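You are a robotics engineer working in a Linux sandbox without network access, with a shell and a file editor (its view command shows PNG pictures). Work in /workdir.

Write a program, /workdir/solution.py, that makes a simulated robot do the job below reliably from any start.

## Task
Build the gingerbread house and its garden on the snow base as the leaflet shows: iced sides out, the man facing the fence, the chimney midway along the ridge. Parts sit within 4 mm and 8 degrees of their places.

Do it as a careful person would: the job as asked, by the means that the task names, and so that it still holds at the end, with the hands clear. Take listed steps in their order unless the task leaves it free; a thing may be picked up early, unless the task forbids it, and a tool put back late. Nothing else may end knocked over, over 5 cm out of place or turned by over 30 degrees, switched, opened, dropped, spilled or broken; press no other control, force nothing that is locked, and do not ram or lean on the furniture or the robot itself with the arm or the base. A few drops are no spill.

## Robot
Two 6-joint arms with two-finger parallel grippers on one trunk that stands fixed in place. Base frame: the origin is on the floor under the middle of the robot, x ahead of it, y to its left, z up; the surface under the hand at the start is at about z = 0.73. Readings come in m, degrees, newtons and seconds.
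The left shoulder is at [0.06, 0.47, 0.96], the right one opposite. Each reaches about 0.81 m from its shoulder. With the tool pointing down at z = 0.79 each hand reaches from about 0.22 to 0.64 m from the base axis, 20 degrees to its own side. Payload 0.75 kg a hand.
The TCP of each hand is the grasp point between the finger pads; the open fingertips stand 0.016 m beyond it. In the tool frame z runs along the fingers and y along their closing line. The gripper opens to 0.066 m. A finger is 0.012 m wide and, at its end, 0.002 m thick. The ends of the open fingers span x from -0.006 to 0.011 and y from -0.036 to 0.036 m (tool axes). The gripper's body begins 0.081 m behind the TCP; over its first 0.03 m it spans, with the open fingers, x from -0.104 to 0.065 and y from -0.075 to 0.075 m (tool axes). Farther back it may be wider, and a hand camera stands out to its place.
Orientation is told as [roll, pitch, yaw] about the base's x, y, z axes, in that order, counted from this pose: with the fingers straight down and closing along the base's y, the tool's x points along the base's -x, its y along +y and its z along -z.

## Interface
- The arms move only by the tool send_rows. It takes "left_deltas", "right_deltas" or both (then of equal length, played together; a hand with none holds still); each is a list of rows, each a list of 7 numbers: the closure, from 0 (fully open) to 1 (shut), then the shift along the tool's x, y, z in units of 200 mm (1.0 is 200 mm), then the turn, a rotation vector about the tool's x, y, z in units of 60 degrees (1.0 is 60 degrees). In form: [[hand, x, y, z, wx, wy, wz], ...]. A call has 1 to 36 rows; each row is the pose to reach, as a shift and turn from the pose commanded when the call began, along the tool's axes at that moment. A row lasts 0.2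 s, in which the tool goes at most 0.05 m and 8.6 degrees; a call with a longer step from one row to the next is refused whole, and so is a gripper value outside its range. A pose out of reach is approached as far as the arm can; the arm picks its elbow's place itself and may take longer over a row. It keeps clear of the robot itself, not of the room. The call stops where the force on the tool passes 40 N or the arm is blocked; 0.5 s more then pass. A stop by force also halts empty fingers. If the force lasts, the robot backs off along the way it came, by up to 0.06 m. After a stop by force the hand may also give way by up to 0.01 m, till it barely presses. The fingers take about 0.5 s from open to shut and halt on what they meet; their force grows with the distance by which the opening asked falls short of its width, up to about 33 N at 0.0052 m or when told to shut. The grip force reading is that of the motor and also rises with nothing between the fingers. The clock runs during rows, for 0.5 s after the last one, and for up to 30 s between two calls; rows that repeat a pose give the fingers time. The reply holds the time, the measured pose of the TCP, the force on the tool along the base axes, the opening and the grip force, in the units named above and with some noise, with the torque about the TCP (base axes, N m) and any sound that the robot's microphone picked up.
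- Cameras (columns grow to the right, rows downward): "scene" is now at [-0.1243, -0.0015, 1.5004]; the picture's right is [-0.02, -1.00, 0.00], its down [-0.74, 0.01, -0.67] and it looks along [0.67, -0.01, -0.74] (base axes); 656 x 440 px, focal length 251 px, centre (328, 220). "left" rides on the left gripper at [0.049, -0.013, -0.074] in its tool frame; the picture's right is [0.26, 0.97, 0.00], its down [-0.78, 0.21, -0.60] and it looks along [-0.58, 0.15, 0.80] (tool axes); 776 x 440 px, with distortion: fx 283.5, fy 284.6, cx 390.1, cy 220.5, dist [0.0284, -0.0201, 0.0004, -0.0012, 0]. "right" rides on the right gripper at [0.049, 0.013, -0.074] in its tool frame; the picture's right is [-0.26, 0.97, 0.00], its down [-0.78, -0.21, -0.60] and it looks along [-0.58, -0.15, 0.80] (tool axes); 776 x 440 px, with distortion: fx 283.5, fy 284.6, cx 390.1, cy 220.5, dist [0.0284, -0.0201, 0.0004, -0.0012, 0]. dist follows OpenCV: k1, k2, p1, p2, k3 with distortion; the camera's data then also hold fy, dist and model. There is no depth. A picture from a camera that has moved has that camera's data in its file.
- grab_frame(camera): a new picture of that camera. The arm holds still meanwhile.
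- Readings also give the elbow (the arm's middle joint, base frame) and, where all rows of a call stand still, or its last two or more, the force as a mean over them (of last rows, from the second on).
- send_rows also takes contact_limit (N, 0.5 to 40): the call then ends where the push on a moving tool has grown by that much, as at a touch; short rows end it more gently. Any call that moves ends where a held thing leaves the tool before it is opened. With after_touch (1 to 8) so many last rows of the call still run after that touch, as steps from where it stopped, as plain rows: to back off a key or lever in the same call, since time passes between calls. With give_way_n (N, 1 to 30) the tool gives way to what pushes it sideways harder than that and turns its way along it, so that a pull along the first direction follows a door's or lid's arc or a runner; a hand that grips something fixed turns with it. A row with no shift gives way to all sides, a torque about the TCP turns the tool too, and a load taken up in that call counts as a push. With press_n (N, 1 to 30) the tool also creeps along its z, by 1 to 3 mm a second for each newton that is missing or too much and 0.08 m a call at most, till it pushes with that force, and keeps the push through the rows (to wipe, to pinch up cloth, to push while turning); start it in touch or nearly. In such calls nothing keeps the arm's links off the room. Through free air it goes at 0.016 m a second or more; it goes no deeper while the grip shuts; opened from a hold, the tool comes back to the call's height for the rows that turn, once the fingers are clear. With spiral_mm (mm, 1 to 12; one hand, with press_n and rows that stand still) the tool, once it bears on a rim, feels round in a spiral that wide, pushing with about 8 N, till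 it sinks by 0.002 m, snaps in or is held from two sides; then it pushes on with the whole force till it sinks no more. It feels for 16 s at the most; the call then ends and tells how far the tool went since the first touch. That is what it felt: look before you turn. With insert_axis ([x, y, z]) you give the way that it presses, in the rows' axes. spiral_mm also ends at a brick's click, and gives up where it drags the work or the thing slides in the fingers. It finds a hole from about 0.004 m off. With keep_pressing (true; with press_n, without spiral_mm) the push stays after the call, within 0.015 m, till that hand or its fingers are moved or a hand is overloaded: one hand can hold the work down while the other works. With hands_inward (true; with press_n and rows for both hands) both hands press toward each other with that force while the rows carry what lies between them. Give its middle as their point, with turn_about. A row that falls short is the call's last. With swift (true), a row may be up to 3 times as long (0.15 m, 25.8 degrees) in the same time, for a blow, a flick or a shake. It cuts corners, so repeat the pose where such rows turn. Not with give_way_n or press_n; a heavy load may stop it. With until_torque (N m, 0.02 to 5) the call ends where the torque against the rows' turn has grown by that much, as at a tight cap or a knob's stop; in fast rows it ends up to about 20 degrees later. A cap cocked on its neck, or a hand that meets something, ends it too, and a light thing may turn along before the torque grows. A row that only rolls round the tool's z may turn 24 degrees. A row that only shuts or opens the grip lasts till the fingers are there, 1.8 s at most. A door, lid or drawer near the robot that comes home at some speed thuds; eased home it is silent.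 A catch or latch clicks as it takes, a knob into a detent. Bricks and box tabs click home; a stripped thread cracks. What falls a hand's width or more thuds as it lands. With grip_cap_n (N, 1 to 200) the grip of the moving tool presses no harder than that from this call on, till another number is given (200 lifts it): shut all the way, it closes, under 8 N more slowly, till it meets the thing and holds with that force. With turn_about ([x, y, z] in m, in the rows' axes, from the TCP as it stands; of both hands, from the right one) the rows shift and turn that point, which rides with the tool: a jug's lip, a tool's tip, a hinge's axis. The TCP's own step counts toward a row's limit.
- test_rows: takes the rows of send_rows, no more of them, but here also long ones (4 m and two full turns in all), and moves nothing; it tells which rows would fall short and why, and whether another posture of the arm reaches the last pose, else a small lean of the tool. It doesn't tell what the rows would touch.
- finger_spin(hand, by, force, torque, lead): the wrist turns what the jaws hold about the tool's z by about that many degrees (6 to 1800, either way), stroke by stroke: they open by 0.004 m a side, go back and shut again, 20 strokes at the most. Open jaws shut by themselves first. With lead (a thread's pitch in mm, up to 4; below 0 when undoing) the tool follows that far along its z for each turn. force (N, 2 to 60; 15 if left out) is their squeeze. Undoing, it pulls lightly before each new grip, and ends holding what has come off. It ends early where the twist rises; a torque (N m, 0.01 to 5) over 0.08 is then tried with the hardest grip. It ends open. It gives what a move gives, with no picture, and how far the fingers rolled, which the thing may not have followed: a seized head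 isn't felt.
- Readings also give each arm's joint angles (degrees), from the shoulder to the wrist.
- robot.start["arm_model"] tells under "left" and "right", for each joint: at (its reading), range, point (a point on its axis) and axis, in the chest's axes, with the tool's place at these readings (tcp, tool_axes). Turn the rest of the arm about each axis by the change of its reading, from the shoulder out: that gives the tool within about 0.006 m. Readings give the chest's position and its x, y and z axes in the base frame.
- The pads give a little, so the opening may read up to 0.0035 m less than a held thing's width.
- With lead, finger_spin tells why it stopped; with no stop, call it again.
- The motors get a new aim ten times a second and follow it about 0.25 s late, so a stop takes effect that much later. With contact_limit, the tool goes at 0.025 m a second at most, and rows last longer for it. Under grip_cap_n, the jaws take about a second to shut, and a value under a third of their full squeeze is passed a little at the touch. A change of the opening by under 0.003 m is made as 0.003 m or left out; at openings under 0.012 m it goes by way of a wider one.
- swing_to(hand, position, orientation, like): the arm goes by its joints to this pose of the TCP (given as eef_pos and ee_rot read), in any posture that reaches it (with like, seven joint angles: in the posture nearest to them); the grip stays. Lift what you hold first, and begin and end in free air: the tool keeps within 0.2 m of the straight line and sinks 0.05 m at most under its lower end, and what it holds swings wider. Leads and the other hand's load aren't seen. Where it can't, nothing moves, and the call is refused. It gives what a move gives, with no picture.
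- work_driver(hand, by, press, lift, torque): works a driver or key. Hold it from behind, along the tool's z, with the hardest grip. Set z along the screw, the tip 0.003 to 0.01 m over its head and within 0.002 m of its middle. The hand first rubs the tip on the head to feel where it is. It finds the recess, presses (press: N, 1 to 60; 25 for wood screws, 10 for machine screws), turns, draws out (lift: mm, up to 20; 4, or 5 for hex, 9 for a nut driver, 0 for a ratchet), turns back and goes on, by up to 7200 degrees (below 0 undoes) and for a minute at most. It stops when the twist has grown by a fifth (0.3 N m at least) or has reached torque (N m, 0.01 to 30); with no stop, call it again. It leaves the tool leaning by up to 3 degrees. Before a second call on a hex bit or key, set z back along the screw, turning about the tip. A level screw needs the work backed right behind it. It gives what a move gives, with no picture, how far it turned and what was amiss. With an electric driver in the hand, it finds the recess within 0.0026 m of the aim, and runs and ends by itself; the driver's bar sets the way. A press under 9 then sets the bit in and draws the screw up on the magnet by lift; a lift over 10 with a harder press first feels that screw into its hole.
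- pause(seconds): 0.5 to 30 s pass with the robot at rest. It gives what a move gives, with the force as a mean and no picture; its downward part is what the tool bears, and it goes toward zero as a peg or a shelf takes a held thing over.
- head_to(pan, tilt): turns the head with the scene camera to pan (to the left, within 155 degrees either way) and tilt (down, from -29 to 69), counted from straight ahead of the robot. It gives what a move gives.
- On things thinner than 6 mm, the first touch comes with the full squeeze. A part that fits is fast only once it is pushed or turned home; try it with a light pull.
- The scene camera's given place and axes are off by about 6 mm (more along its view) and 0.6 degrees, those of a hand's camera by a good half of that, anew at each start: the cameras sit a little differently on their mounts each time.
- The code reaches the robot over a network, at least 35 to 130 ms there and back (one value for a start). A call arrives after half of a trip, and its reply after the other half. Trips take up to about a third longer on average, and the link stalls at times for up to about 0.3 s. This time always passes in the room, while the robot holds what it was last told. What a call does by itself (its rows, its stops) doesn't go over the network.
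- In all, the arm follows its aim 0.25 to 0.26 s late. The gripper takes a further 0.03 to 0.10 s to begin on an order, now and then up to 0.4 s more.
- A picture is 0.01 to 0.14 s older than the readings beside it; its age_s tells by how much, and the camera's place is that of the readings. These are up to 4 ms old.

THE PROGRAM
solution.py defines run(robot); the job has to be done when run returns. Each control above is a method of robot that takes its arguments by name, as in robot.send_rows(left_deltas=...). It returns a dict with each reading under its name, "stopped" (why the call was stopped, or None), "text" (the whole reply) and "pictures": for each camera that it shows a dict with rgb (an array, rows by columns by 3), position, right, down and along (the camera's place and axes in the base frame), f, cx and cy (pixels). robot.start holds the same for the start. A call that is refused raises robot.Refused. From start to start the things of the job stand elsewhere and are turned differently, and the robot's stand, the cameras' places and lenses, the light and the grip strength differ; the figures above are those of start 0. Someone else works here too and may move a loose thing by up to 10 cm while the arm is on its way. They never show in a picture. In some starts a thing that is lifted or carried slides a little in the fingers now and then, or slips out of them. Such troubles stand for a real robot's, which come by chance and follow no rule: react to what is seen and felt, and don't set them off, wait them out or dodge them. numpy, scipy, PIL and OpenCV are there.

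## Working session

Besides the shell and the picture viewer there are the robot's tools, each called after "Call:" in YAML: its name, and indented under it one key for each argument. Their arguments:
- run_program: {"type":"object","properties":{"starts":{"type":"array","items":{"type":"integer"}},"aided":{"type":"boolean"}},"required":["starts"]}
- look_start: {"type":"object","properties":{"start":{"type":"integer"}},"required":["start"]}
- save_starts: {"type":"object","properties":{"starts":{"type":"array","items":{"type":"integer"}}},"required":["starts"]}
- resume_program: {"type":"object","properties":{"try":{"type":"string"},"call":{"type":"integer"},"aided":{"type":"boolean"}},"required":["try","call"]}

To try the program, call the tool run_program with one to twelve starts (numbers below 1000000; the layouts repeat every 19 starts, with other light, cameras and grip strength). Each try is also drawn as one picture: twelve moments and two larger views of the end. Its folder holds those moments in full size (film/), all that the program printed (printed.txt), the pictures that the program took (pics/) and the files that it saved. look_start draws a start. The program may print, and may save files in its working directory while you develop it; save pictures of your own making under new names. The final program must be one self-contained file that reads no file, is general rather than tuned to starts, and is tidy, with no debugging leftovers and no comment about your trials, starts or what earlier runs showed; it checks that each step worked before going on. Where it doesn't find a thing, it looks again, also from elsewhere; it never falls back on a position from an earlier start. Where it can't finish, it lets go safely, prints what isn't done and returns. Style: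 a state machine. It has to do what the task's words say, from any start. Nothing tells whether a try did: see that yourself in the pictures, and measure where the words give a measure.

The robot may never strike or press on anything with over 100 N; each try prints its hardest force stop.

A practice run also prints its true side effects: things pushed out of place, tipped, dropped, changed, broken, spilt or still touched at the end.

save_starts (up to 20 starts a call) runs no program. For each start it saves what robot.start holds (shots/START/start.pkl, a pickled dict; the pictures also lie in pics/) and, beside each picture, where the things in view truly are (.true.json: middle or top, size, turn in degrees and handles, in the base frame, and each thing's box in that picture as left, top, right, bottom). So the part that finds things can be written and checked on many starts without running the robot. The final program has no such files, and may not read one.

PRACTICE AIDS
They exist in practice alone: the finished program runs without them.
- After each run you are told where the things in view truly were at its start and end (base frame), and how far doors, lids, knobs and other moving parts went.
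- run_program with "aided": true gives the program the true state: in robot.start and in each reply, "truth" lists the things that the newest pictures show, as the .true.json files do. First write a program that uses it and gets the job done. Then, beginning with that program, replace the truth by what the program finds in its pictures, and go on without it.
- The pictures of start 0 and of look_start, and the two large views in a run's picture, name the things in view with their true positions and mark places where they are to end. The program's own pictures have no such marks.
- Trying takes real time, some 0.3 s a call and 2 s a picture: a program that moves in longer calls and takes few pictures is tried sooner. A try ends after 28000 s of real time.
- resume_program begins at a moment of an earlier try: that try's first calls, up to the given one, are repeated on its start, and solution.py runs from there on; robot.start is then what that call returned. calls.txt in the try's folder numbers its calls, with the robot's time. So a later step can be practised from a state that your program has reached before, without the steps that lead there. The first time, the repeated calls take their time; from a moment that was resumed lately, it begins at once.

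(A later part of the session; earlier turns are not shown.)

```bash
cd /workdir && cat src/e_world.py src/f_motion.py
```

```text
# ---------------------------------------------------------------- the kit and its leaflet

def standing(x, y, z, yaw):
    """A plate on edge; at a yaw of 0 its iced face looks along -y."""
    return shift(x, y, z) @ turn(Z, yaw) @ turn(X, 90)


def on_slope(side):
    return standing(0, 35, 118, 90 * side) @ turn(X, -45) @ shift(0, -92, 3)


SHAPES = {"wall": wall_shape(), "front gable": gable_shape(True), "back gable": gable_shape(False),
          "roof": roof_shape(), "chimney": chimney_shape(), "forked tree": tree_shape(True),
          "pointed tree": tree_shape(False), "lollipop": lollipop_shape(), "man": man_shape(),
          "fence": fence_shape()}

# The racks stand on the mat, and the parts are packed into them like this.
RACKS = {
    "plate rack": (shift(5, 300, 14), rack_shape(300, 150, [rectangle(x, 0, 8, 128) for x in range(-130, 131, 52)])),
    "garden rack": (shift(-10, -315, 14), rack_shape(250, 200, [rectangle(x, 0, 8, 180) for x in (-105, -40, 25)]
                                                  + [rectangle(90, 57, 8, 66)])),
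    "block": (shift(147, -317.5, 24), [Slab(rectangle(0, 0, 24, 105), -24, 0, WHITE, flank=SHADE,
                                            holes=[disc(0, y, 2.7, 8) for y in (-32.5, 32.5)])])}
PACKING = [("wall", "plate rack", standing(-130, 0, -3, -90)), ("wall", "plate rack", standing(-78, 0, -3, -90)),
           ("roof", "plate rack", standing(-26, 0, -14, -90)), ("roof", "plate rack", standing(26, 0, -14, -90)),
           ("back gable", "plate rack", standing(78, 0, -14, -90)),
           ("front gable", "plate rack", standing(130, 0, -14, -90)),
           ("chimney", "garden rack", standing(95, -45, 0, -90)), ("man", "garden rack", standing(90, 57, -3, -90))]
for side in (-1, 1):
    PACKING += [("fence", "garden rack", standing(-105, 49 * side, -3, -90)),
                ("forked tree", "garden rack", standing(-40, 45 * side, -3, -90)),
                ("pointed tree", "garden rack", standing(25, 45 * side, -14, -90)),
                ("lollipop", "block", shift(0, 32.5 * side, 34))]

TABLE_HEIGHT, MAT_SIZE, MAT_THICKNESS, BASE_THICKNESS = 730.0, (314, 842), 8.0, 16.0


FLEX = spread(0.7, 0.2)
TIP = np.array([3.7, 0, 16])


def lying(shifts, turns):
    """The spread of a thing that rests flat on a level top."""
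    return spread((shifts, shifts, 0.2), (0.08, 0.08, turns))


def gripper(tool, opening):
    return [(tool, PALM)] + [(tool @ shift(y=side * opening / 2), FINGERS[side]) for side in (-1, 1)]


class Hand:
    """The frames of one hand, from its joints to its camera."""

    def __init__(self, belief, name):
        self.name, self.opening, self.held = name, FULL_OPENING, None
        self.joints = Joints(belief, name)
        self.tool = Frame(belief, self.joints, np.eye(4), FLEX)
        self.camera = Frame(belief, self.tool, camera_mount(name), spread((2, 2, 4.5), 0.25))

    def place_at(self, read):
        """Takes new joint readings; what was known of the arm's flex fades as it moves."""
        memory = np.exp(-np.linalg.norm(read - self.joints.read) / 1.5)
        self.joints.read = read
        self.tool.local = from_twist(to_twist(self.tool.local) * memory)
        self.joints.belief.loosen(self.tool, FLEX * (1 - memory ** 2), memory)

    def solve(self, tool):
        """The joint readings at which the tool truly has this pose, or None."""
        q = backward(self.name, tool @ inverse(self.tool.local))
        return None if q is None else q - self.joints.offset

    def tool_at(self, read):
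        return forward(self.name, read + self.joints.offset) @ self.tool.local


class World:
    """Everything on the table, and the looking that keeps its places up to date."""

    def __init__(self):
        self.belief, self.rng = Belief(), np.random.default_rng(0)
        self.hands = {name: Hand(self.belief, name) for name in HANDS}
        self.scene = Frame(self.belief, None, np.eye(4), spread(6, 0.6))
        top = TABLE_HEIGHT + MAT_THICKNESS
        mat = [Slab(rectangle(0, 0, *MAT_SIZE), -MAT_THICKNESS, 0, MAT, step=8)]
        self.mat = Thing(self.belief, "mat", mat, None, shift(470, 30, top), spread((70, 30, 3), (0.1, 0.1, 3)))
        self.base = Thing(self.belief, "base", base_shape(), self.mat, shift(z=BASE_THICKNESS), lying(80, 30))
        self.racks = {name: Thing(self.belief, name, pieces, self.mat, local, lying(3, 1))
                      for name, (local, pieces) in RACKS.items()}
        self.parts = [Thing(self.belief, kind, SHAPES[kind], self.racks[rack], local, spread(0.8, 1.2))
                      for kind, rack, local in PACKING]
        self.things = [self.mat, self.base, *self.racks.values(), *self.parts]
        self.table, self.backdrop = (
            Thing(self.belief, name, [Slab(outline, -30, high, WOOD, step=80)], self.mat, np.eye(4), spread(0, 0))
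            for name, outline, high in (("table", rectangle(0, 0, 900, 1500), -MAT_THICKNESS),
                                        ("backdrop", rectangle(MAT_SIZE[0] / 2 + 200, 0, 160, 1500), 260)))

    def surroundings(self, camera, but=None):
        into = inverse(camera.world())
        solids = [(thing.world(), thing.pieces) for thing in self.things if thing is not but and thing.located]
        solids += [solid for hand in self.hands.values() for solid in gripper(hand.tool.world(), hand.opening)]
        return [(into @ place, pieces) for place, pieces in solids]

    def match(self, view, camera, thing, effort=1.0):
        prior = self.belief.doubt(camera, thing)
        expected = inverse(camera.world()) @ thing.world()
        return Match(view, expected, prior, thing.pieces, self.surroundings(camera, thing), self.rng, effort), prior

    def observe(self, view, camera, thing, quality=0.5, support=8.0):
        """Refines a thing's place, and all that hangs on it, if the picture shows it as expected."""
        match, prior = self.match(view, camera, thing)
        match.accepted = match.quality >= quality and match.support >= support and match.surprise < 6
        if match.accepted:
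            self.belief.absorb(camera, thing, match.place, prior, match.covariance)
        return match

    def calibrate(self, view, hand):
        """Finds how the camera sits on the hand from the finger tips in its picture."""
        prior = self.belief.doubt(hand.camera, hand.tool)
        tips = [FingerTip(side, hand.opening) for side in (-1, 1)]
        match = Match(view, inverse(hand.camera.local), prior, tips, [], self.rng)
        if match.quality >= 0.6:
            self.belief.absorb(hand.camera, hand.tool, match.place, prior, match.covariance)
        return match


# ---------------------------------------------------------------- driving the arms

class Dropped(Exception):
    """What a hand held has left it."""


class Blocked(Exception):
    """A move was stopped, or no clear way was found for it."""


def read_joints(reply, hand):
    """Joint angles, sharpened by the finer reading of the tool's pose."""
    q = np.radians(np.delete(reply[hand + "_joint angles"], 2)) * JOINT_SIGNS[hand]
    turned = Rotation.from_euler("xyz", reply[hand + "_ee_rot"], degrees=True).as_matrix()
    tool, model = pose(turned @ FINGERS_DOWN, np.array(reply[hand + "_eef_pos"]) * 1000), forward(hand, q)
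    weights = np.repeat([1 / 0.1, 1 / np.radians(0.05)], 3)
    slopes = adjoint(inverse(model)) @ joint_twists(hand, q) * weights[:, None]
    system = np.r_[slopes, np.eye(6) / np.radians(0.04)]
    return q + np.linalg.lstsq(system, np.r_[to_twist(inverse(model) @ tool) * weights, np.zeros(6)])[0]


def lag(hand, q, way):
    """How far each joint's aim must lie from where it is to stop, given its way (-1, 0 or 1)."""
    tool, points, _ = chain(hand, q)
    levers = np.diff([points[1], points[2], points[3], tool[:3, 3]], axis=0) @ spin(Z * q[0])[:, 0]
    load = levers @ (1, 0.7, 0.15) / 1000
    ahead = np.array([0.12, 0.15 - 1.2 * load, -0.15, 0.15, 0.12, 0.1])
    back = np.array([-0.12, -0.35 - 4.0 * load, -0.75, -0.15, -0.24, -0.1])
    return np.radians((ahead + back) / 2 + way * (ahead - back) / 2)


def rows_between(hand, a, b, pace):
    """How many rows (a fraction) the way between two joint poses takes at a pace in mm a row."""
    distance, angle = gap(forward(hand, a), forward(hand, b))
    return max(distance / pace, angle / 7.0, np.degrees(np.abs(b - a).max()) / 9.0)


def paced(hand, path, pace):
    """Resamples a path of joint poses into rows that start and end gently."""
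    marks = np.cumsum([0] + [rows_between(hand, a, b, pace) + 1e-9 for a, b in zip(path, path[1:])])
    ramp = [0.35, 0.7] if marks[-1] > 2.5 else []
    steps = np.array(ramp + [1] * max(1, int(np.ceil(marks[-1] - 2 * sum(ramp)))) + ramp[::-1])
    at = np.cumsum(steps) / steps.sum() * marks[-1]
    return list(np.array([np.interp(at, marks, column) for column in np.array(path).T]).T)


class Rig:
    """Plays joint paths on the robot, making up for the joints' sag and friction."""

    def __init__(self, robot, world):
        self.robot, self.world = robot, world
        self.closure = dict.fromkeys(HANDS, 0.0)
        self.way = {name: np.zeros(6) for name in HANDS}
        self.note(robot.start)
        self.aim = {name: self.resting_aim(hand) for name, hand in world.hands.items()}

    def note(self, reply):
        for name, hand in self.world.hands.items():
            hand.place_at(read_joints(reply, name))
            hand.opening = reply[name + "_opening"] * 1000

    def resting_aim(self, hand):
        return hand.joints.read + lag(hand.name, hand.joints.read, self.way[hand.name])

    def aims_for(self, hand, path):
        aims, last, way = [], hand.joints.read.copy(), self.way[hand.name]
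        for q in path:
            changed = ((q - last) * way > 0) | (np.abs(q - last) > np.radians(0.12))
            way[changed], last[changed] = np.sign(q - last)[changed], q[changed]
            aims.append(q + lag(hand.name, q, way))
        return aims

    def play(self, paths, free=True, shakes=None):
        """Moves hands through rows of joint poses; in free air it learns from where they stop."""
        count = max(len(path) for path in paths.values())
        before = {hand: hand.joints.read for hand in paths}
        aims = {hand: np.array(self.aims_for(hand, path + path[-1:] * (count - len(path))))
                + (0 if shakes is None else shakes) for hand, path in paths.items()}
        self.send(aims)
        for hand in paths:
            moved = np.abs(hand.joints.read - before[hand]) > np.radians(0.15)
            error = self.resting_aim(hand) - self.aim[hand.name]
            slack = np.abs(lag(hand.name, hand.joints.read, 1) - lag(hand.name, hand.joints.read, -1))
            stuck = np.where(error * self.way[hand.name] < 0, error, error - error.clip(-slack, slack))
            self.aim[hand.name] = self.aim[hand.name] + free * 0.7 * np.where(moved, error, stuck)

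    def send(self, aims):
        rows, last = {hand: [] for hand in aims}, {hand: self.aim[hand.name] for hand in aims}
        for step in zip(*aims.values()):
            sizes = [gap(forward(hand.name, last[hand]), forward(hand.name, q)) for hand, q in zip(aims, step)]
            parts = int((np.array(sizes) / (48, 8.2)).max()) + 1
            for hand, q in zip(aims, step):
                rows[hand] += list(np.linspace(last[hand], q, parts + 1)[1:])
                last[hand] = q
        for first in range(0, len(rows[hand]), 36):
            self.call({hand: some[first:first + 36] for hand, some in rows.items()})

    def call(self, aims):
        deltas = {}
        for hand, some in aims.items():
            origin = inverse(forward(hand.name, self.aim[hand.name]))
            units = np.repeat([200, np.radians(60)], 3)
            deltas[hand.name + "_deltas"] = [
                [self.closure[hand.name], *(to_twist(origin @ forward(hand.name, q)) / units).tolist()] for q in some]
            self.aim[hand.name] = some[-1]
        reply = self.robot.send_rows(**deltas)
        self.note(reply)
        if reply["stopped"]:
            for hand in aims:
                self.way[hand.name][:] = 0
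                self.aim[hand.name] = self.resting_aim(hand)
        for hand in self.world.hands.values():
            if hand.held and hand.opening < 1.5:
                raise Dropped(hand)
        if reply["stopped"]:
            raise Blocked(reply["stopped"])

    def set_opening(self, hand, opening):
        """The fingers go to this opening during the hand's next move."""
        self.closure[hand.name] = float(np.clip(1 - opening / FULL_OPENING, 0, 1))

    def grip(self, hand, opening):
        self.set_opening(hand, opening)
        self.call({hand: [self.aim[hand.name]]})

    def line(self, hand, *stops, start=None):
        """Joint poses along straight lines of the tool through some stops."""
        path = [hand.joints.read if start is None else start]
        for stop in stops:
            origin = hand.tool_at(path[-1])
            count = int(max(np.array(gap(origin, stop)) / (10, 4))) + 1
            path += [hand.solve(blend(origin, stop, (k + 1) / count)) for k in range(count)]
            if any(q is None for q in path):
                raise Blocked("out of reach")
        return path

    def glide(self, hand, *stops, pace=12.0, free=True):
        self.play({hand: paced(hand.name, self.line(hand, *stops), pace)}, free)

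    def settle(self, hand, tool, point, tolerance, tries=3):
        """Corrects the tool's pose until a point on it is within a tolerance along its axes."""
        for _ in range(tries):
            miss = carry(inverse(tool) @ hand.tool.world(), point) - point
            if (np.abs(miss) < tolerance).all():
                break
            self.glide(hand, tool, pace=4.0)

    def look(self, hand):
        view = View(self.robot.grab_frame(camera=hand.name)["pictures"][hand.name])
        read = backward(hand.name, view.stated @ inverse(camera_mount(hand.name)))
        if read is not None and np.abs(read - hand.joints.read).max() < np.radians(2):
            hand.place_at(read)
        return view

    def look_around(self, pan=0.0, tilt=47.0):
        self.note(self.robot.head_to(pan=pan, tilt=tilt))
        view = View(self.robot.grab_frame(camera="scene")["pictures"]["scene"])
        self.world.scene.settle(None, view.stated, spread((6, 6, 10), 0.6))
        return view
```

```bash
cd /workdir && cat src/g_planning.py dev.py exp/p1.py
```

```text
# ---------------------------------------------------------------- planning

def leaned(hand, tool, pivot, most=50.0, elbow=34.0):
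    """The pose, leaning toward the shoulder about a point as little as reach asks, and that lean."""
    axis = unit(np.cross(pivot - SHOULDER[hand.name], Z))

    def reaches(angle):
        q = backward(hand.name, turn_about(pivot, axis, angle) @ tool)
        return q is not None and np.degrees(q[2]) >= elbow

    low, high = 0.0, 0.0 if reaches(0) else most
    while high - low > 0.2:
        middle = (low + high) / 2
        low, high = (low, middle) if reaches(middle) else (middle, high)
    return turn_about(pivot, axis, high) @ tool, high


def above(hand, point, height, swivel=0.0):
    """A pose that looks down on a point, with the camera on the shoulder's side or swivelled."""
    outward = np.degrees(np.arctan2(*(point - SHOULDER[hand.name])[1::-1]))
    tool = shift(*point + Z * height) @ turn(Z, outward + swivel) @ pose(FINGERS_DOWN)
    return leaned(hand, tool, np.array(point, float), elbow=45.0)[0]


def strain(q):
    """A cost for a posture near the ends of the joints' ranges."""
    if joint_margin(q) < 0:
        return np.inf
    degrees = np.degrees(q)
    return (max(0, 50 - degrees[2]) / 14) ** 2 + (max(0, 35 - degrees[4]) / 10) ** 2 \
        + (max(0, 12 - joint_margin(q)) / 6) ** 2 + (degrees[5] / 250) ** 2


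class Obstacles:
    """The things that a hand must keep clear of, as they stand now."""

    def __init__(self, world, hand, but=()):
        things = [thing for thing in world.things + [world.backdrop, world.table]
                  if thing.located and thing not in but and thing is not hand.held]
        self.solids = [(inverse(thing.world()), thing.hull) for thing in things]
        clouds = [carry(thing.world(), thing.cloud) for thing in things]
        self.bounds = np.array([(cloud.min(0), cloud.max(0)) for cloud in clouds])
        self.clouds = clouds

    def clearance(self, solids, enough=20.0):
        """The least distance from convex solids, given as (pose, hulls), up to enough."""
        least = enough
        for place, hulls in solids:
            into = inverse(place)
            for hull in hulls:
                corners = carry(place, hull.corners)
                apart = np.maximum(self.bounds[:, 0] - corners.max(0), corners.min(0) - self.bounds[:, 1])
                for k in np.flatnonzero(apart.max(1) < least):
                    least = min(least, hull.distance(carry(into, self.clouds[k])).min(),
                                self.solids[k][1].distance(carry(self.solids[k][0], corners)).min())
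        return least


def hands_apart(a, b):
    """The distance between two grippers, each given as (pose, hulls) solids."""
    def points(solids):
        corners = [carry(place, hull.corners) for place, hulls in solids for hull in hulls]
        return np.vstack([(c[:, None] + c[None]).reshape(-1, 3) / 2 for c in corners])

    return min(hull.distance(carry(inverse(place), cloud)).min()
               for one, cloud in ((a, points(b)), (b, points(a))) for place, hulls in one for hull in hulls)


def route(rig, hand, goal, opening=None):
    """A joint path to a pose that keeps the hand and its load clear, no higher than need be."""
    start, obstacles = hand.tool.world(), Obstacles(rig.world, hand)
    opening = hand.opening if opening is None else opening

    def room(tool):
        load = [(tool @ hand.held.local, [hand.held.hull])] if hand.held else []
        return obstacles.clearance(gripper(tool, opening) + load)

    def lacking(path):
        tools = [hand.tool_at(q) for q in paced(hand.name, path, 14.0)]
        return max(min([14.0] + [free - 1.5 + 0.08 * gap(end, tool)[0] for end, free in ends]) - room(tool)
                   for tool in tools)

    def raised(tool, height):
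        tool = shift(z=max(0, height - tool[2, 3])) @ tool
        return leaned(hand, tool, tool[:3, 3], elbow=26.0)[0]

    ends, options = [(start, room(start)), (goal, room(goal))], []
    for height in [0] + list(min(start[2, 3], goal[2, 3]) + np.arange(30, 270, 30)):
        up, over = raised(start, height) if height else start, raised(goal, height) if height else goal
        if joint_margin(hand.solve(over)) < -3 or joint_margin(hand.solve(goal)) < -3:
            continue
        try:
            path, last = rig.line(hand, up), rig.line(hand, goal, start=hand.solve(over))
        except Blocked:
            continue
        path += list(np.linspace(path[-1], last[0], 12)[1:-1]) + last
        options.append((lacking(path), len(options), path))
        if options[-1][0] <= 0:
            break
    if not options or min(options)[0] > 9:
        raise Blocked("no clear way")
    return min(options)[2]


class Spot:
    """Where a part goes. It comes in along its own `way`, engaging over the last `depth` mm."""

    def __init__(self, name, kind, local, hand, depth=11.0, way=-Y, lead=(0, -11, 0), mates=(), spins=(0,)):
        self.name, self.kind, self.local, self.hand = name, kind, local, hand
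        self.depth, self.way, self.lead, self.mates, self.spins = depth, way, np.array(lead, float), mates, spins
        self.part, self.done, self.tries = None, False, 0

    def variants(self):
        """The poses that look alike."""
        return [self.local @ turn(self.way, angle) for angle in self.spins]


def leaflet():
    """The places on the base, in the order of the leaflet's steps."""
    sides = {-1: "left", 1: "right"}
    walls = [Spot(f"{sides[s]} wall", "wall", standing(45 * s, 35, 0, 90 * s), "left") for s in sides]
    gables = [Spot(kind, kind, standing(0, y, 0, yaw), "left", 33.0, lead=(0, 0, 0), mates=walls)
              for kind, y, yaw in (("back gable", 75, 180), ("front gable", -5, 0))]
    roofs = [Spot(f"{sides[s]} roof panel", "roof", on_slope(s), "left", 10.0, -Z, (0, 45, -3), gables) for s in sides]
    chimney = Spot("chimney", "chimney", standing(0, 35, 113.5, 0), "right", 9.0, lead=(0, 5, 0), spins=(0, 180))
    forks = [Spot(f"{sides[s]} forked tree half", "forked tree", standing(102 * s, -40, 0, 0), "right", spins=(0, 180))
             for s in sides]
    points = [Spot(f"{sides[s]} pointed tree half", "pointed tree", standing(102 * s, -40, 0, 90), "right", 28.0,
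                   lead=(0, 0, 0), mates=[fork], spins=(0, 180)) for s, fork in zip(sides, forks)]
    sweets = [Spot(f"{sides[s]} lollipop", "lollipop", shift(108 * s, 70, 46), "right", 12.0, -Z, (0, 0, -58),
                   spins=range(0, 360, 15)) for s in sides]
    man = Spot("man", "man", standing(-36, -52, 0, 0), "right")
    fences = [Spot(f"{sides[s]} fence", "fence", standing(56 * s, -95, 0, 0), "right") for s in sides]
    return walls + gables + roofs + [chimney] + forks + points + sweets + [man] + fences


GRIP_HEIGHT = {"wall": 50, "front gable": 94, "back gable": 94, "roof": 84.5, "chimney": 27, "forked tree": 21,
               "pointed tree": 58.5, "man": 41, "fence": 16}


class Grasp:
    """The tool's pose in a part's frame, and the part's width between the fingers."""

    def __init__(self, tool, width, cost):
        self.tool, self.width, self.cost = tool, width, cost


def grasps(part):
    """The ways to hold a part so that it can be put in its place."""
    if part.name == "lollipop":
        return [Grasp(turn(Z, twirl) @ turn(X, 180) @ turn(Y, -tilt) @ shift(-TIP[0], 0, -10), 23.0, (tilt / 45) ** 2)
                for twirl in range(0, 360, 15) for tilt in range(0, 81, 10)]
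    found = []
    for facing in (0, 90, 180, 270) if part.name == "chimney" else (0, 180):
        width = (32.0 if facing % 180 else 24.0) if part.name == "chimney" else 6.0
        for tilt in range(-40, 41, 10):
            tool = shift(y=GRIP_HEIGHT[part.name]) @ turn(X, 90) @ turn(Z, facing) @ turn(Y, -tilt) @ shift(*-TIP)
            found.append(Grasp(tool, width, (tilt / (32 if tilt > 0 else 20)) ** 2))
    return found


def crowding(room):
    return np.inf if room < 0.5 else (max(0, 9 - room) / 4) ** 2


def picking(hand, part, grasp, obstacles):
    """The tool's pose for taking a part by a grasp, and its cost."""
    tool = part.world() @ grasp.tool
    tool, lean = leaned(hand, tool, carry(tool, TIP), 8.0, 38.0)
    cost = strain(hand.solve(tool)) + strain(hand.solve(shift(z=22) @ tool)) / 2 + (lean / 3) ** 2
    if cost < np.inf:
        cost += crowding(min(obstacles.clearance(gripper(tool @ shift(z=-back), grasp.width + 16), 9)
                             for back in (0, 20)))
    return tool, cost


def placing(hand, base, spot, grasp, obstacles, bound=np.inf):
    """The cost of putting a part in its place by a grasp, and the best of the place's variants."""
    options = []
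    for local in spot.variants():
        seat = base @ local
        tools = [seat @ shift(*-spot.way * back) @ grasp.tool for back in (2, spot.depth + 18)]
        options.append((sum(strain(hand.solve(tool)) for tool in tools) * 0.75, len(options), local, tools[0]))
    best = (bound, None)
    for cost, _, local, tool in sorted(options):
        if cost < best[0]:
            cost += crowding(obstacles.clearance(gripper(tool, grasp.width + 8), 9))
            best = (cost, local) if cost < best[0] else best
    return best if best[1] is not None else (np.inf, None)


def partners(spot, spots):
    """The placed parts that the fingers come close to by design."""
    kind = {"roof": "roof", "pointed tree": "forked tree"}.get(spot.kind)
    return [other.part for other in spots if other.done and other.kind == kind]


def plan_transfer(world, part, spot, spots, base=None):
    """The cheapest grasp that both takes a part from where it is and puts it in its place."""
    hand, base = world.hands[spot.hand], world.base.world() if base is None else base
    around_part, around_spot = Obstacles(world, hand, [part]), Obstacles(world, hand, [part] + partners(spot, spots))
    best = (np.inf, None)
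    for grasp in sorted(grasps(part), key=lambda grasp: grasp.cost):
        cost = grasp.cost + (picking(hand, part, grasp, around_part)[1] if grasp.cost < best[0] else np.inf)
        if cost < best[0]:
            cost += placing(hand, base, spot, grasp, around_spot, best[0] - cost)[0]
            best = (cost, grasp) if cost < best[0] else best
    return best


import glob,pickle,time,os
_d=os.path.dirname(os.path.abspath(__file__))
for _f in sorted(glob.glob(_d+'/src/[a-y]_*.py')): exec(compile(open(_f).read(),_f,'exec'))
np.set_printoptions(precision=2,suppress=True,linewidth=200)
def save(n,im): cv2.imwrite('/workdir/tmp/'+n,np.ascontiguousarray(im[:,:,::-1]))
def canvas(view,k=2): return cv2.resize(view.rgb.astype(np.uint8),None,fx=k,fy=k,interpolation=cv2.INTER_CUBIC)
def draw(im,m,k=2):
    px=m.outline.project(m.place)[0]; fit=getattr(m,'fitting',np.zeros(len(px),bool))
    if len(fit)!=len(px): fit=np.zeros(len(px),bool)
    for p,f in zip(px,fit): cv2.circle(im,tuple(int(v) for v in np.rint(((p+.5)*k-.5)*8)),8,(0,255,0) if f else (255,0,255),-1,cv2.LINE_AA,3)
def tile(ims,nc,flip=False):
    ims=[np.ascontiguousarray(i[::-1,::-1]) if flip else i for i in ims]
    while len(ims)%nc: ims.append(ims[0]*0)
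    return np.vstack([np.hstack(ims[r:r+nc]) for r in range(0,len(ims),nc)])
def info(m): return 'q%.2f s%.0f/%.0f z%.1f'%(m.quality,m.support,m.expected_support,getattr(m,'surprise',-1))
def brief(M): return np.r_[M[:3,3],np.degrees(to_twist(M)[3:])]
def rectify(v,CO,ext,res,z=0):
    U,V=np.meshgrid(np.arange(ext[0],ext[1],res),np.arange(ext[3],ext[2],-res)); pc=carry(CO,np.stack([U,V,U*0+z],-1))
    uv=v.pixels(pc).astype(np.float32); uv[(pc[...,2]<10)|(np.abs(pc[...,:2]).max(-1)>1.7*pc[...,2])]=-10
    return cv2.remap(v.rgb.astype(np.uint8),uv[...,0],uv[...,1],cv2.INTER_CUBIC)
def grid(im,ext,res,step=10):
    im=np.ascontiguousarray(im); o=im.copy()
    for u in np.arange(np.ceil(ext[0]/step)*step,ext[1],step):
        x=int(round((u-ext[0])/res)); cv2.line(o,(x,0),(x,9999),(0,255,255),1)
        for a in (im,o): cv2.putText(a,'%d'%u,(x+2,12),0,0.4,(255,255,0),1)
    for w in np.arange(np.ceil(ext[2]/step)*step,ext[3],step):
        y=int(round((ext[3]-w)/res)); cv2.line(o,(0,y),(9999,y),(0,255,255),1)
        for a in (im,o): cv2.putText(a,'%d'%w,(2,y-2),0,0.4,(255,255,0),1)
    return cv2.addWeighted(im,0.7,o,0.3,0)
import sys; sys.path.insert(0,'.')
from dev import *
def setup(sh):
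    W=World(); W.mat.local=shift(482+sh,35,738)
    return W
def evaluate(W,sel,B,verbose=False):
    S=leaflet(); W.base.local=inverse(W.mat.local)@B; tot=[]; keep=[(p,p.parent,p.local) for p in W.parts]; used=set()
    for s in S:
        cands=[p for p in W.parts if p.name==s.kind and p not in used]; p=cands[0]
        if s.hand==sel:
            c,g=plan_transfer(W,p,s,S); tot.append(c)
            if verbose: print('  ',s.name,round(c,1),g and np.round(np.degrees(np.arcsin(-(inverse(g.tool)[:3,:3]@(Y if s.kind!='lollipop' else Z))[0]))))
        used.add(p); p.parent,p.local=W.base,s.local; s.part=p; s.done=True
    for p,a,b in keep: p.parent,p.local=a,b
    return np.array(tot)
if __name__=='__main__':
  for sh in (50,0,-100):
    W=setup(sh); print('shift',sh)
    for x,y,yaw in ((410,112,-90),(440,112,-90),(440,100,-80),(440,100,-100),(440,85,-120),(440,85,-60),(440,135,0),(440,135,180),(440,112,90)):
        t=time.time(); print('L',x,y,yaw,evaluate(W,'left',shift(x,y,754)@turn(Z,yaw)),round(time.time()-t,1))
    for x,y,yaw in ((420,0,-38),(440,0,-38),(440,-55,0),(420,-55,0),(440,-30,-15),(440,-32,-90),(420,-32,-90),(440,-10,-70)):
        t=time.time(); print('R',x,y,yaw,evaluate(W,'right',shift(x,y,754)@turn(Z,yaw)),round(time.time()-t,1))
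```

```bash
cd /workdir && cat solution.py exp/v1.py exp/e4.py exp/e3.py; ls shots/0 shots/0/pics; cat shots/0/pics/000_scene.true.json | head -80
```

```text
import numpy as np, pickle, time
from scipy.spatial.transform import Rotation as Rot
R0=np.diag([-1.,1,-1])
def rx(a): c,s=np.cos(a),np.sin(a); return np.array([[1,0,0],[0,c,-s],[0,s,c]])
def ry(a): c,s=np.cos(a),np.sin(a); return np.array([[c,0,s],[0,1,0],[-s,0,c]])
def rz(a): c,s=np.cos(a),np.sin(a); return np.array([[c,-s,0],[s,c,0],[0,0,1]])
def T(R=np.eye(3),p=(0,0,0)):
    M=np.eye(4); M[:3,:3]=R; M[:3,3]=p; return M
def inv(M): return T(M[:3,:3].T,-M[:3,:3].T@M[:3,3])
def rpy2R(o): return Rot.from_euler('xyz',o,degrees=True).as_matrix()@R0
def R2rpy(R): return Rot.from_matrix(R@R0).as_euler('xyz',degrees=True)
def pose_of(r,h): return T(rpy2R(r[h+'_ee_rot']),r[h+'_eef_pos'])
SH={'left':np.array([0.06,0.47,0.96]),'right':np.array([0.06,-0.47,0.96])}
SGN={'left':np.array([-1,1,1,-1,1,-1.]),'right':np.array([1,1,1,1,1,1.])}
UP=np.array([0.05955,0,0.3]); FORE=0.3; HAND=0.1997
def joints_of(r,h): return np.radians(np.delete(r[h+'_joint angles'],2))*SGN[h]
def fk(h,q,full=False):
    R1=rz(q[0]); R2=R1@ry(q[1]); e=SH[h]+R2@UP; R3=R2@ry(q[2]); w=e+R3[:,2]*FORE
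    R4=R3@rz(q[3]); R5=R4@ry(q[4]); R6=R5@rz(q[5]); p=w+R6[:,2]*HAND
    if full: return T(R6,p),[SH[h],SH[h],e,w,w,w],[R1[:,2],R2[:,1],R3[:,1],R4[:,2],R5[:,1],R6[:,2]]
    return T(R6,p)
def jac(h,q):
    M,P,A=fk(h,q,True)
    return np.array([np.r_[np.cross(a,M[:3,3]-p),a] for p,a in zip(P,A)]).T
def ik(h,M):
    w=M[:3,3]-M[:3,2]*HAND-SH[h]; q0=np.arctan2(w[1],w[0]); r=np.hypot(w[0],w[1]); d=np.linalg.norm(w)
    L=np.linalg.norm(UP); a0=np.arctan2(UP[0],UP[2])
    c=(d*d-L*L-FORE**2)/(2*L*FORE)
    if abs(c)>1: return None
    b=np.arccos(c); q2=b+a0
    q1=np.arctan2(r,w[2])-np.arctan2(FORE*np.sin(b),L+FORE*np.cos(b))-a0
    W=(rz(q0)@ry(q1+q2)).T@M[:3,:3]
    q4=np.arccos(np.clip(W[2,2],-1,1)); q3=np.arctan2(W[1,2],W[0,2]); q5=np.arctan2(W[2,1],-W[2,0])
    return np.array([q0,q1,q2,q3,q4,q5])
def row(c,A,B):
    D=inv(A)@B
    return [float(c)]+list(map(float,D[:3,3]/0.2))+list(map(float,Rot.from_matrix(D[:3,:3]).as_rotvec()/np.radians(60)))
def interp(A,B,s):
    rv=Rot.from_matrix(A[:3,:3].T@B[:3,:3]).as_rotvec()
    return T(A[:3,:3]@Rot.from_rotvec(rv*s).as_matrix(),A[:3,3]+(B[:3,3]-A[:3,3])*s)
def cam_of(p): return T(np.array([p['right'],p['down'],p['along']]).T,p['position'])
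class Arm:
    def __init__(s,robot,h,log):
        s.robot=robot; s.h=h; s.cmd=None; s.c=0; s.log=log; s.r=robot.start
    def swing(s,M):
        s.r=s.robot.swing_to(hand=s.h,position=list(map(float,M[:3,3])),orientation=list(map(float,R2rpy(M[:3,:3])))); s.cmd=M
    def send(s,Ms,c=None,**kw):
        if c is not None: s.c=c
        for i in range(0,len(Ms),36):
            s.r=s.robot.send_rows(**{s.h+'_deltas':[row(s.c,s.cmd,M) for M in Ms[i:i+36]]},**kw); s.cmd=Ms[i:i+36][-1]
            if s.r['stopped']: print('STOP',s.r['stopped'])
        return s.r
    def go(s,M,c=None,v=0.03,hold=1,**kw):
        n=int(max(np.linalg.norm(M[:3,3]-s.cmd[:3,3])/v,np.degrees(Rot.from_matrix(s.cmd[:3,:3].T@M[:3,:3]).magnitude())/7))+1
        return s.send([interp(s.cmd,M,(i+1)/n) for i in range(n)]+[M]*hold,c,**kw)
    def goj(s,M,c=None,hold=2):
        a=ik(s.h,s.cmd); b=ik(s.h,M); n=int(max(np.degrees(abs(a-b))[:3].sum()/4,np.degrees(abs(a-b)).sum()/8))+1
        return s.send([fk(s.h,a+(b-a)*(i+1)/n) for i in range(n)]+[M]*hold,c)
    def fine(s,M,n=2):
        q=ik(s.h,M)
        for k in range(n):
            s.send([fk(s.h,ik(s.h,s.cmd)+q-ik(s.h,s.pose()))]*2)
    def pose(s): return pose_of(s.r,s.h)
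    def shot(s,tag):
        g=s.robot.grab_frame(camera=s.h)
        s.log.append(dict(tag=tag,h=s.h,cmd=s.cmd,pic=g['pictures'][s.h],truth=g.get('truth'),r={k:v for k,v in s.r.items() if k not in('pictures','text','truth')}))
        return g['pictures'][s.h]
def P(p,o): return T(rpy2R(o),p)
def run(robot):
    log=[]
    try: go(robot,log)
    finally: pickle.dump(log,open("log.pkl","wb"))
def go(robot,log):
    cmd={}; H=('left','right'); q0={}
    for h,s in zip(H,(1,-1)):
        cmd[h]=P([0.43,0.14*s,0.88],[0,0,-20*s]); robot.swing_to(hand=h,position=list(cmd[h][:3,3]),orientation=[0,0,-20*s]); q0[h]=ik(h,cmd[h])
    def send(paths,tag):
        r=robot.send_rows(**{h+'_deltas':[row(0,cmd[h],fk(h,q)) for q in paths[h]] for h in H})
        for h in H: cmd[h]=fk(h,paths[h][-1])
        log.append((tag,paths,{k:v for k,v in r.items() if k not in('pictures','text','truth')}))
    for rep in range(2):
        for d in list(np.arange(0.1,2.51,0.1))+list(np.arange(2.4,-0.01,-0.1)):
            send({h:[q0[h]+np.radians(d)] for h in H},'ramp')
    rng=np.random.default_rng(0)
    for k in range(25):
        d=np.radians(rng.uniform(-1,1,6))
        amp=np.radians([.5,1.5,1.2,1,1,1])
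        send({h:[q0[h]+d+amp*a*(-1)**i for i,a in enumerate([1,.85,.7,.55,.4,.25,.1,0])] for h in H},'dither')
    for k in range(25):
        d=np.radians(rng.uniform(-1,1,6))
        send({h:[q0[h]+d+np.radians(2)*a for a in [.4,.8,1,.8,.6,.45,.3,.2,.12,.05,0]] for h in H},'oneside')
    pickle.dump(log,open('log.pkl','wb'))
import sys; sys.path.insert(0,'.')
from dev import *
import dev
L6=pickle.load(open('runs/006_start14/log.pkl','rb'))[:13]
L4=pickle.load(open('runs/004_start14/log.pkl','rb'))
def getpic(e):
    for x in e[4:]:
        if 'rgb' in x: return x
        if e[1] in x and isinstance(x[e[1]],dict): return x[e[1]]
        if 'pictures' in x and e[1] in x['pictures']: return x['pictures'][e[1]]
W=World()
W.mat.settle(None,shift(482,30,738),spread((.1,.1,.1),(0.01,0.01,.01)))
W.base.settle(W.mat,inverse(W.mat.local)@shift(464,5,754)@turn(Z,27),lying(.5,.3))
for h in HANDS: W.hands[h].place_at(np.radians([0,-20,110,0,90,0]))
items=[(e['h'],e['pic'],'b') for e in L6]+[(e[1],getpic(e),'r') for e in L4[8:19]]
ims=[]; cams=[]
L7=pickle.load(open('runs/007_start14/log.pkl','rb'))
items=items[:18]+[('right',L7[i]['pic'],'r%d'%i) for i in (23,30,34,38,42)]+items[18:]
W.parts[11].located=False
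for h,pic,k in items:
    t=time.time(); v=View(pic); H=W.hands[h]; H.place_at(backward(h,v.stated@inverse(camera_mount(h)))); im=canvas(v)
    out=[h]
    H.opening=66 if len(k)==1 else L7[int(k[1:])]['r'][h+'_opening']*1e3
    if len(k)==1: W.calibrate(v,H)
    for th in ([W.base] if k=='b' else [W.racks['plate rack']] if h=='left' else [W.racks['garden rack']])+([] if k=='b' else [p for p in W.parts if p.name!='lollipop']):
        m=W.observe(v,H.camera,th,0.5 if th is not W.mat else 2)
        if m.expected_support>3: out+=[th.name,info(m)]; draw(im,m)
    print(*out,'%.2fs'%(time.time()-t)); ims.append(im); cams.append((h,k,pic,H.camera.world())); H.place_at(np.radians([0,-20,110,0,90,0]))
for h in HANDS: H=W.hands[h]; print(np.degrees(H.joints.offset),brief(inverse(camera_mount(h))@H.camera.local))
for th in W.things: print(th.name,th.world()[:3,3])
save('m.png',tile([ims[13],ims[16]],1,True)); save('a.png',tile([ims[18],ims[22]],1,True))
pickle.dump(cams,open('tmp/cams.pkl','wb'))
def run(robot):
    rng=np.random.default_rng(1); log=[]; cmd={}; H=('left','right')
    for h,s in zip(H,(1,-1)):
        cmd[h]=P([0.35,0.3*s,1.0],[0,0,0]); robot.swing_to(hand=h,position=list(cmd[h][:3,3]),orientation=[0,0,0])
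    def send(paths,tag):
        r=robot.send_rows(**{h+'_deltas':[row(0,cmd[h],fk(h,q)) for q in paths[h]] for h in H})
        for h in H: cmd[h]=fk(h,paths[h][-1])
        log.append((tag,paths,{k:v for k,v in r.items() if k not in('pictures','text','truth')}))
    for k in range(6):
        paths={}
        for h,s in zip(H,(1,-1)):
            while True:
                M=P([rng.uniform(.3,.66),s*rng.uniform(.2,.35),rng.uniform(.92,.96)],[rng.uniform(-25,25),rng.uniform(-35,10),rng.uniform(-50,50)]); b=ik(h,M)
                if b is not None and b[2]>0.5 and b[4]>0.6 and abs(b[5])<1.7: break
            a=ik(h,cmd[h]); paths[h]=[a+(b-a)*min(1,(i+1)/30) for i in range(31)]
        send(paths,'far')
        for n in range(20):
            paths={}; size=[4,3,1.5,0.6][n%4]
            for h in H:
                a=ik(h,cmd[h])
                if n==0: home=dict(home if h=='right' else {},**{h:a})
                d=rng.uniform(.4,1,6)*rng.choice([-1,1],6)*np.radians(size)
                d=np.where(abs(a+d-home[h])>np.radians(4),-d,d)
                paths[h]=[a+d*(i+1)/4 for i in range(4)]
            send(paths,size)
            if n%5==0: send({h:[paths[h][-1]]*3 for h in H},'hold')
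    pickle.dump(log,open('log.pkl','wb'))
OFF={'left':np.radians([0.13,0.36,-0.21,0.19,0.27,0.44]),'right':np.radians([-0.25,-2.03,2.84,2.26,-2.95,-0.26])}
def rd(h,M): return fk(h,ik(h,M)-OFF[h])
def run(robot):
    log=[]
    L=Arm(robot,'left',log); R=Arm(robot,'right',log)
    park={'left':P([0.28,0.40,1.0],[0,0,0]),'right':P([0.28,-0.40,1.0],[0,0,0])}
    R.swing(park['right']); L.swing(park['left'])
    parts=[('wall',L,.357,.335,.815-.008),('roof',L,.461,.335,.83-.008),('back',L,.565,.335,.856-.016),('front',L,.617,.335,.856-.016),
           ('fence',R,.367,-.231,.782-.006),('forked',R,.432,-.325,.804-.016),('pointed',R,.497,-.325,.81-.012),('man',R,.562,-.223,.805-.008),('chimney',R,.567,-.325,.794-.008)]
    for name,A,x,y,z in parts:
        h=A.h; O=R if A is L else L; s=1 if A is L else -1
        yaw=-90*s
        G=P([x,y,z],[0,0,yaw]); up=T(p=[0,0,.09])@G
        A.goj(rd(h,up),c=0.6 if name!='chimney' else 0.3)
        A.fine(rd(h,up)); A.go(T(p=[0,0,-.055])@A.cmd,v=0.015); A.fine(rd(h,T(p=[0,0,.035])@G)); A.shot(name+' pre')
        A.go(T(p=[0,0,-.035])@A.cmd,v=0.01); A.fine(rd(h,G))
        A.send([A.cmd]*5,c=1); A.shot(name+' grip'); print(name,A.r[h+'_opening'],A.r[h+'_gripper_force'],A.r[h+'_contact_force'])
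        A.go(T(p=[0,0,.10])@A.cmd,v=0.01); print(A.r[h+'_opening'])
        A.goj(rd(h,P([0.43,0.05*s,0.90],[0,0,-45*s]))); A.shot(name+' held')
        # iced face is toward -x at the pick: tool y is +-x there
        Rt=rx(np.radians(-30*s))@rpy2R([0,0,0])
        H=T(Rt,[0.36,0.05*s,0.95]); A.goj(H)
        nrm=rx(np.radians(-30*s))@np.array([0,-s,0.]); c=H[:3,3]+H[:3,2]*(0.035 if A is L else 0.015)
        Ro=rpy2R([0,-42,90*s]); 
        for d in ((0.17,0.145) if A is L else (0.135,)):
            cam=c+nrm*d; O.goj(rd(O.h,T(Ro,cam-Ro@np.array([0.0485,0,-0.074])))); O.shot(name+' face'); log[-1]['H']=A.pose()
        if name in('wall','fence','chimney'):
            cam=c+nrm*0.24-H[:3,2]*0.05; O.goj(rd(O.h,T(Ro,cam-Ro@np.array([0.0485,0,-0.074])))); O.shot(name+' far'); log[-1]['H']=A.pose()
            A.goj(H@T(rz(np.radians(90*s)))); O.shot(name+' side'); log[-1]['H']=A.pose()
            A.goj(H@T(rz(np.radians(180*s)))); O.shot(name+' rear'); log[-1]['H']=A.pose()
        O.goj(park[O.h])
        A.goj(P([0.19,0.12*s,0.85],[0,0,-45*s])); A.send([A.cmd]*3,c=0); A.goj(park[h])
        pickle.dump(log,open('log.pkl','wb'))
shots/0:
pics
start.pkl

shots/0/pics:
000_left.json
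000_left.png
000_left.true.json
000_right.json
000_right.png
000_right.true.json
000_scene.json
000_scene.png
000_scene.true.json
{"time_s": 0.0, "things": [{"name": "snow base", "centre": [0.443, 0.009, 0.746], "size": [0.276, 0.224, 0.016], "yaw": 50.0, "tilt": 0, "foot_top_z": [0.738, 0.754], "box": [276, 210, 369, 286]}, {"name": "gingerbread side wall", "centre": [0.357, 0.335, 0.776], "size": [0.112, 0.007, 0.077], "yaw": -90.0, "tilt": 0, "foot_top_z": [0.738, 0.815], "box": [206, 253, 246, 265]}, {"name": "gingerbread side wall", "centre": [0.409, 0.335, 0.776], "size": [0.112, 0.007, 0.077], "yaw": -90.0, "tilt": 0, "foot_top_z": [0.738, 0.815], "box": [211, 240, 248, 253]}, {"name": "gingerbread front gable", "centre": [0.617, 0.335, 0.797], "size": [0.12, 0.007, 0.118], "yaw": -90.0, "tilt": 0, "foot_top_z": [0.738, 0.856], "box": [227, 197, 259, 211]}, {"name": "gingerbread back gable", "centre": [0.565, 0.335, 0.797], "size": [0.12, 0.007, 0.118], "yaw": -90.0, "tilt": 0, "foot_top_z": [0.738, 0.856], "box": [224, 202, 257, 220]}, {"name": "gingerbread roof panel", "centre": [0.461, 0.335, 0.784], "size": [0.116, 0.007, 0.092], "yaw": -90.0, "tilt": 0, "foot_top_z": [0.738, 0.83], "box": [213, 226, 252, 241]}, {"name": "gingerbread roof panel", "centre": [0.513, 0.335, 0.784], "size": [0.116, 0.007, 0.092], "yaw": -90.0, "tilt": 0, "foot_top_z": [0.738, 0.83], "box": [218, 215, 254, 230]}, {"name": "gingerbread chimney", "centre": [0.567, -0.325, 0.773], "size": [0.032, 0.024, 0.042], "yaw": -89.0, "tilt": 0, "foot_top_z": [0.752, 0.794], "box": [400, 208, 412, 220]}, {"name": "forked tree half", "centre": [0.432, -0.235, 0.771], "size": [0.056, 0.007, 0.066], "yaw": -90.0, "tilt": 0, "foot_top_z": [0.738, 0.804], "box": [381, 235, 396, 246]}, {"name": "pointed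 tree half", "centre": [0.497, -0.235, 0.774], "size": [0.056, 0.007, 0.072], "yaw": -90.0, "tilt": 0, "foot_top_z": [0.738, 0.81], "box": [379, 220, 392, 232]}, {"name": "forked tree half", "centre": [0.432, -0.325, 0.771], "size": [0.056, 0.007, 0.066], "yaw": -90.0, "tilt": 0, "foot_top_z": [0.738, 0.804], "box": [405, 235, 420, 245]}, {"name": "pointed tree half", "centre": [0.497, -0.325, 0.774], "size": [0.056, 0.007, 0.072], "yaw": -90.0, "tilt": 0, "foot_top_z": [0.738, 0.81], "box": [401, 220, 415, 232]}, {"name": "gingerbread fence", "centre": [0.367, -0.231, 0.76], "size": [0.065, 0.007, 0.044], "yaw": -90.0, "tilt": 0, "foot_top_z": [0.738, 0.782], "box": [381, 254, 401, 261]}, {"name": "gingerbread fence", "centre": [0.367, -0.329, 0.76], "size": [0.065, 0.007, 0.044], "yaw": -90.0, "tilt": 0, "foot_top_z": [0.738, 0.782], "box": [409, 254, 429, 260]}, {"name": "gingerbread man", "centre": [0.562, -0.223, 0.771], "size": [0.039, 0.007, 0.067], "yaw": -90.0, "tilt": 0, "foot_top_z": [0.738, 0.805], "box": [376, 209, 386, 220]}, {"name": "red lollipop", "centre": [0.603, -0.312, 0.754], "size": [0.023, 0.022, 0.069], "yaw": -153.0, "tilt": 65, "foot_top_z": [0.73, 0.778], "box": [393, 208, 402, 214]}]}
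```

View /workdir/start0/pics/000_scene.png

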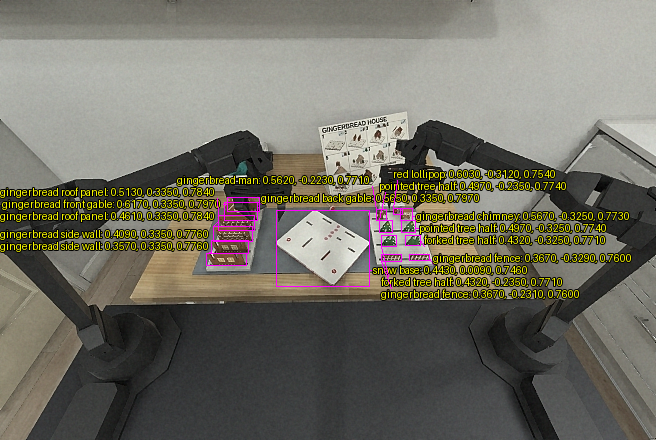

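```bash
cd /workdir && ls runs/004_start14/pics/*.png runs/005_start14/pics/*.png | head -60; ls tmp; cat mont.py; python3 - <<'E'
import json,glob
for s in range(19):
    d={}
    for f in glob.glob(f'shots/{s}/pics/*.true.json'):
        for t in json.load(open(f))['things']:
            d[(t['name'],tuple(t['centre']))]=t
    print(s,[(t['name'][:8],t['centre'],t['yaw'],t['tilt']) for t in d.values() if 'lolli' in t['name'] or 'base' in t['name']])
E
```

```text
runs/004_start14/pics/000_left.png
runs/004_start14/pics/000_right.png
runs/004_start14/pics/000_scene.png
runs/004_start14/pics/006_right.png
runs/004_start14/pics/008_right.png
runs/004_start14/pics/010_right.png
runs/004_start14/pics/012_right.png
runs/004_start14/pics/015_right.png
runs/004_start14/pics/017_right.png
runs/004_start14/pics/019_right.png
runs/004_start14/pics/021_right.png
runs/004_start14/pics/025_right.png
runs/004_start14/pics/027_right.png
runs/004_start14/pics/029_right.png
runs/004_start14/pics/032_right.png
runs/004_start14/pics/034_right.png
runs/004_start14/pics/039_left.png
runs/004_start14/pics/041_left.png
runs/004_start14/pics/043_left.png
runs/004_start14/pics/045_left.png
runs/004_start14/pics/047_left.png
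runs/004_start14/pics/050_left.png
runs/004_start14/pics/052_scene.png
runs/005_start14/pics/000_left.png
runs/005_start14/pics/000_right.png
runs/005_start14/pics/000_scene.png
runs/005_start14/pics/188_scene.png
COs.pkl
a.png
all.png
b.png
cams.pkl
e0.png
e1.png
e10.png
e11.png
e12.png
e13.png
e14.png
e15.png
e16.png
e17.png
e18.png
e19.png
e2.png
e3.png
e4.png
e5.png
e6.png
e7.png
e8.png
e9.png
log.pkl
m.png
m1.png
m2.png
import pickle,cv2,sys,numpy as np
# usage: mont.py run ids(comma or a-b) scale cols
L=pickle.load(open(sys.argv[1]+'/log.pkl','rb'))
ids=[]
for t in sys.argv[2].split(','):
    if '-' in t: a,b=t.split('-'); ids+=range(int(a),int(b)+1)
    else: ids.append(int(t))
sc=float(sys.argv[3]); nc=int(sys.argv[4]); ims=[]
for i in ids:
    im=cv2.resize(np.ascontiguousarray(L[i]['pic']['rgb'][::-1,::-1,::-1]),(int(776*sc),int(440*sc)),interpolation=cv2.INTER_CUBIC if sc>1 else cv2.INTER_AREA)
    cv2.putText(im,f"{i} {L[i]['tag']}",(5,18),0,0.55,(0,255,255),1); ims.append(im)
while len(ims)%nc: ims.append(ims[0]*0)
cv2.imwrite('tmp/m.png',np.vstack([np.hstack(ims[r:r+nc]) for r in range(0,len(ims),nc)]))
0 [('snow bas', [0.443, 0.009, 0.746], 50.0, 0), ('red loll', [0.603, -0.312, 0.754], -153.0, 65)]
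1 [('snow bas', [0.52, 0.006, 0.746], -64.0, 0), ('red loll', [0.689, -0.209, 0.741], 91.0, 90)]
2 [('snow bas', [0.449, -0.002, 0.746], -117.0, 0), ('red loll', [0.629, -0.315, 0.772], -90.0, 0)]
3 [('snow bas', [0.546, 0.036, 0.746], 90.0, 0), ('red loll', [0.679, -0.323, 0.772], -90.0, 0)]
4 [('snow bas', [0.471, 0.028, 0.746], -131.0, 0), ('red loll', [0.679, -0.315, 0.772], -90.0, 0)]
5 [('snow bas', [0.412, -0.055, 0.746], 6.0, 0), ('red loll', [0.629, -0.315, 0.772], -90.0, 0)]
6 [('snow bas', [0.371, 0.117, 0.746], -88.0, 0), ('red loll', [0.629, -0.315, 0.772], -90.0, 0)]
7 [('snow bas', [0.4, 0.073, 0.746], -50.0, 0), ('red loll', [0.529, -0.315, 0.772], -90.0, 0)]
8 [('snow bas', [0.489, 0.014, 0.746], -22.0, 0), ('red loll', [0.629, -0.315, 0.772], -90.0, 0)]
9 [('snow bas', [0.5, 0.067, 0.746], 6.0, 0), ('red loll', [0.649, -0.316, 0.759], 101.0, 34)]
10 [('snow bas', [0.434, 0.023, 0.746], -25.0, 0), ('red loll', [0.629, -0.315, 0.772], -90.0, 0)]
11 [('snow bas', [0.449, 0.089, 0.746], -38.0, 0), ('red loll', [0.644, -0.148, 0.741], -108.0, 90)]
12 [('snow bas', [0.444, 0.048, 0.746], -80.0, 0), ('red loll', [0.629, -0.315, 0.772], -90.0, 0)]
13 [('snow bas', [0.366, -0.037, 0.746], 178.0, 0), ('red loll', [0.594, -0.324, 0.772], 41.0, 0)]
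14 [('snow bas', [0.464, 0.005, 0.746], 27.0, 0), ('red loll', [0.629, -0.25, 0.772], -90.0, 0)]
15 [('snow bas', [0.401, 0.109, 0.746], -90.0, 0), ('red loll', [0.514, -0.342, 0.749], 13.0, 90)]
16 [('snow bas', [0.419, 0.002, 0.746], -128.0, 0), ('red loll', [0.649, -0.311, 0.759], 86.0, 34)]
17 [('snow bas', [0.42, -0.001, 0.746], -113.0, 0), ('red loll', [0.593, -0.341, 0.741], 118.0, 90)]
18 [('snow bas', [0.451, 0.016, 0.746], -172.0, 0), ('red loll', [0.629, -0.315, 0.772], -90.0, 0)]
```

```bash
cd /workdir && python3 - <<'E'
import cv2,numpy as np
ims=[cv2.imread(f'runs/004_start14/pics/{n:03d}_right.png')[::-1,::-1] for n in (6,8,10,12,15,17,19,21,25,27,29,32)]
ims=[cv2.resize(i,(582,330),interpolation=cv2.INTER_AREA) for i in ims]
cv2.imwrite('tmp/m.png',np.vstack([np.hstack(ims[r:r+3]) for r in range(0,12,3)]))
E
```

```text
(no output)
```

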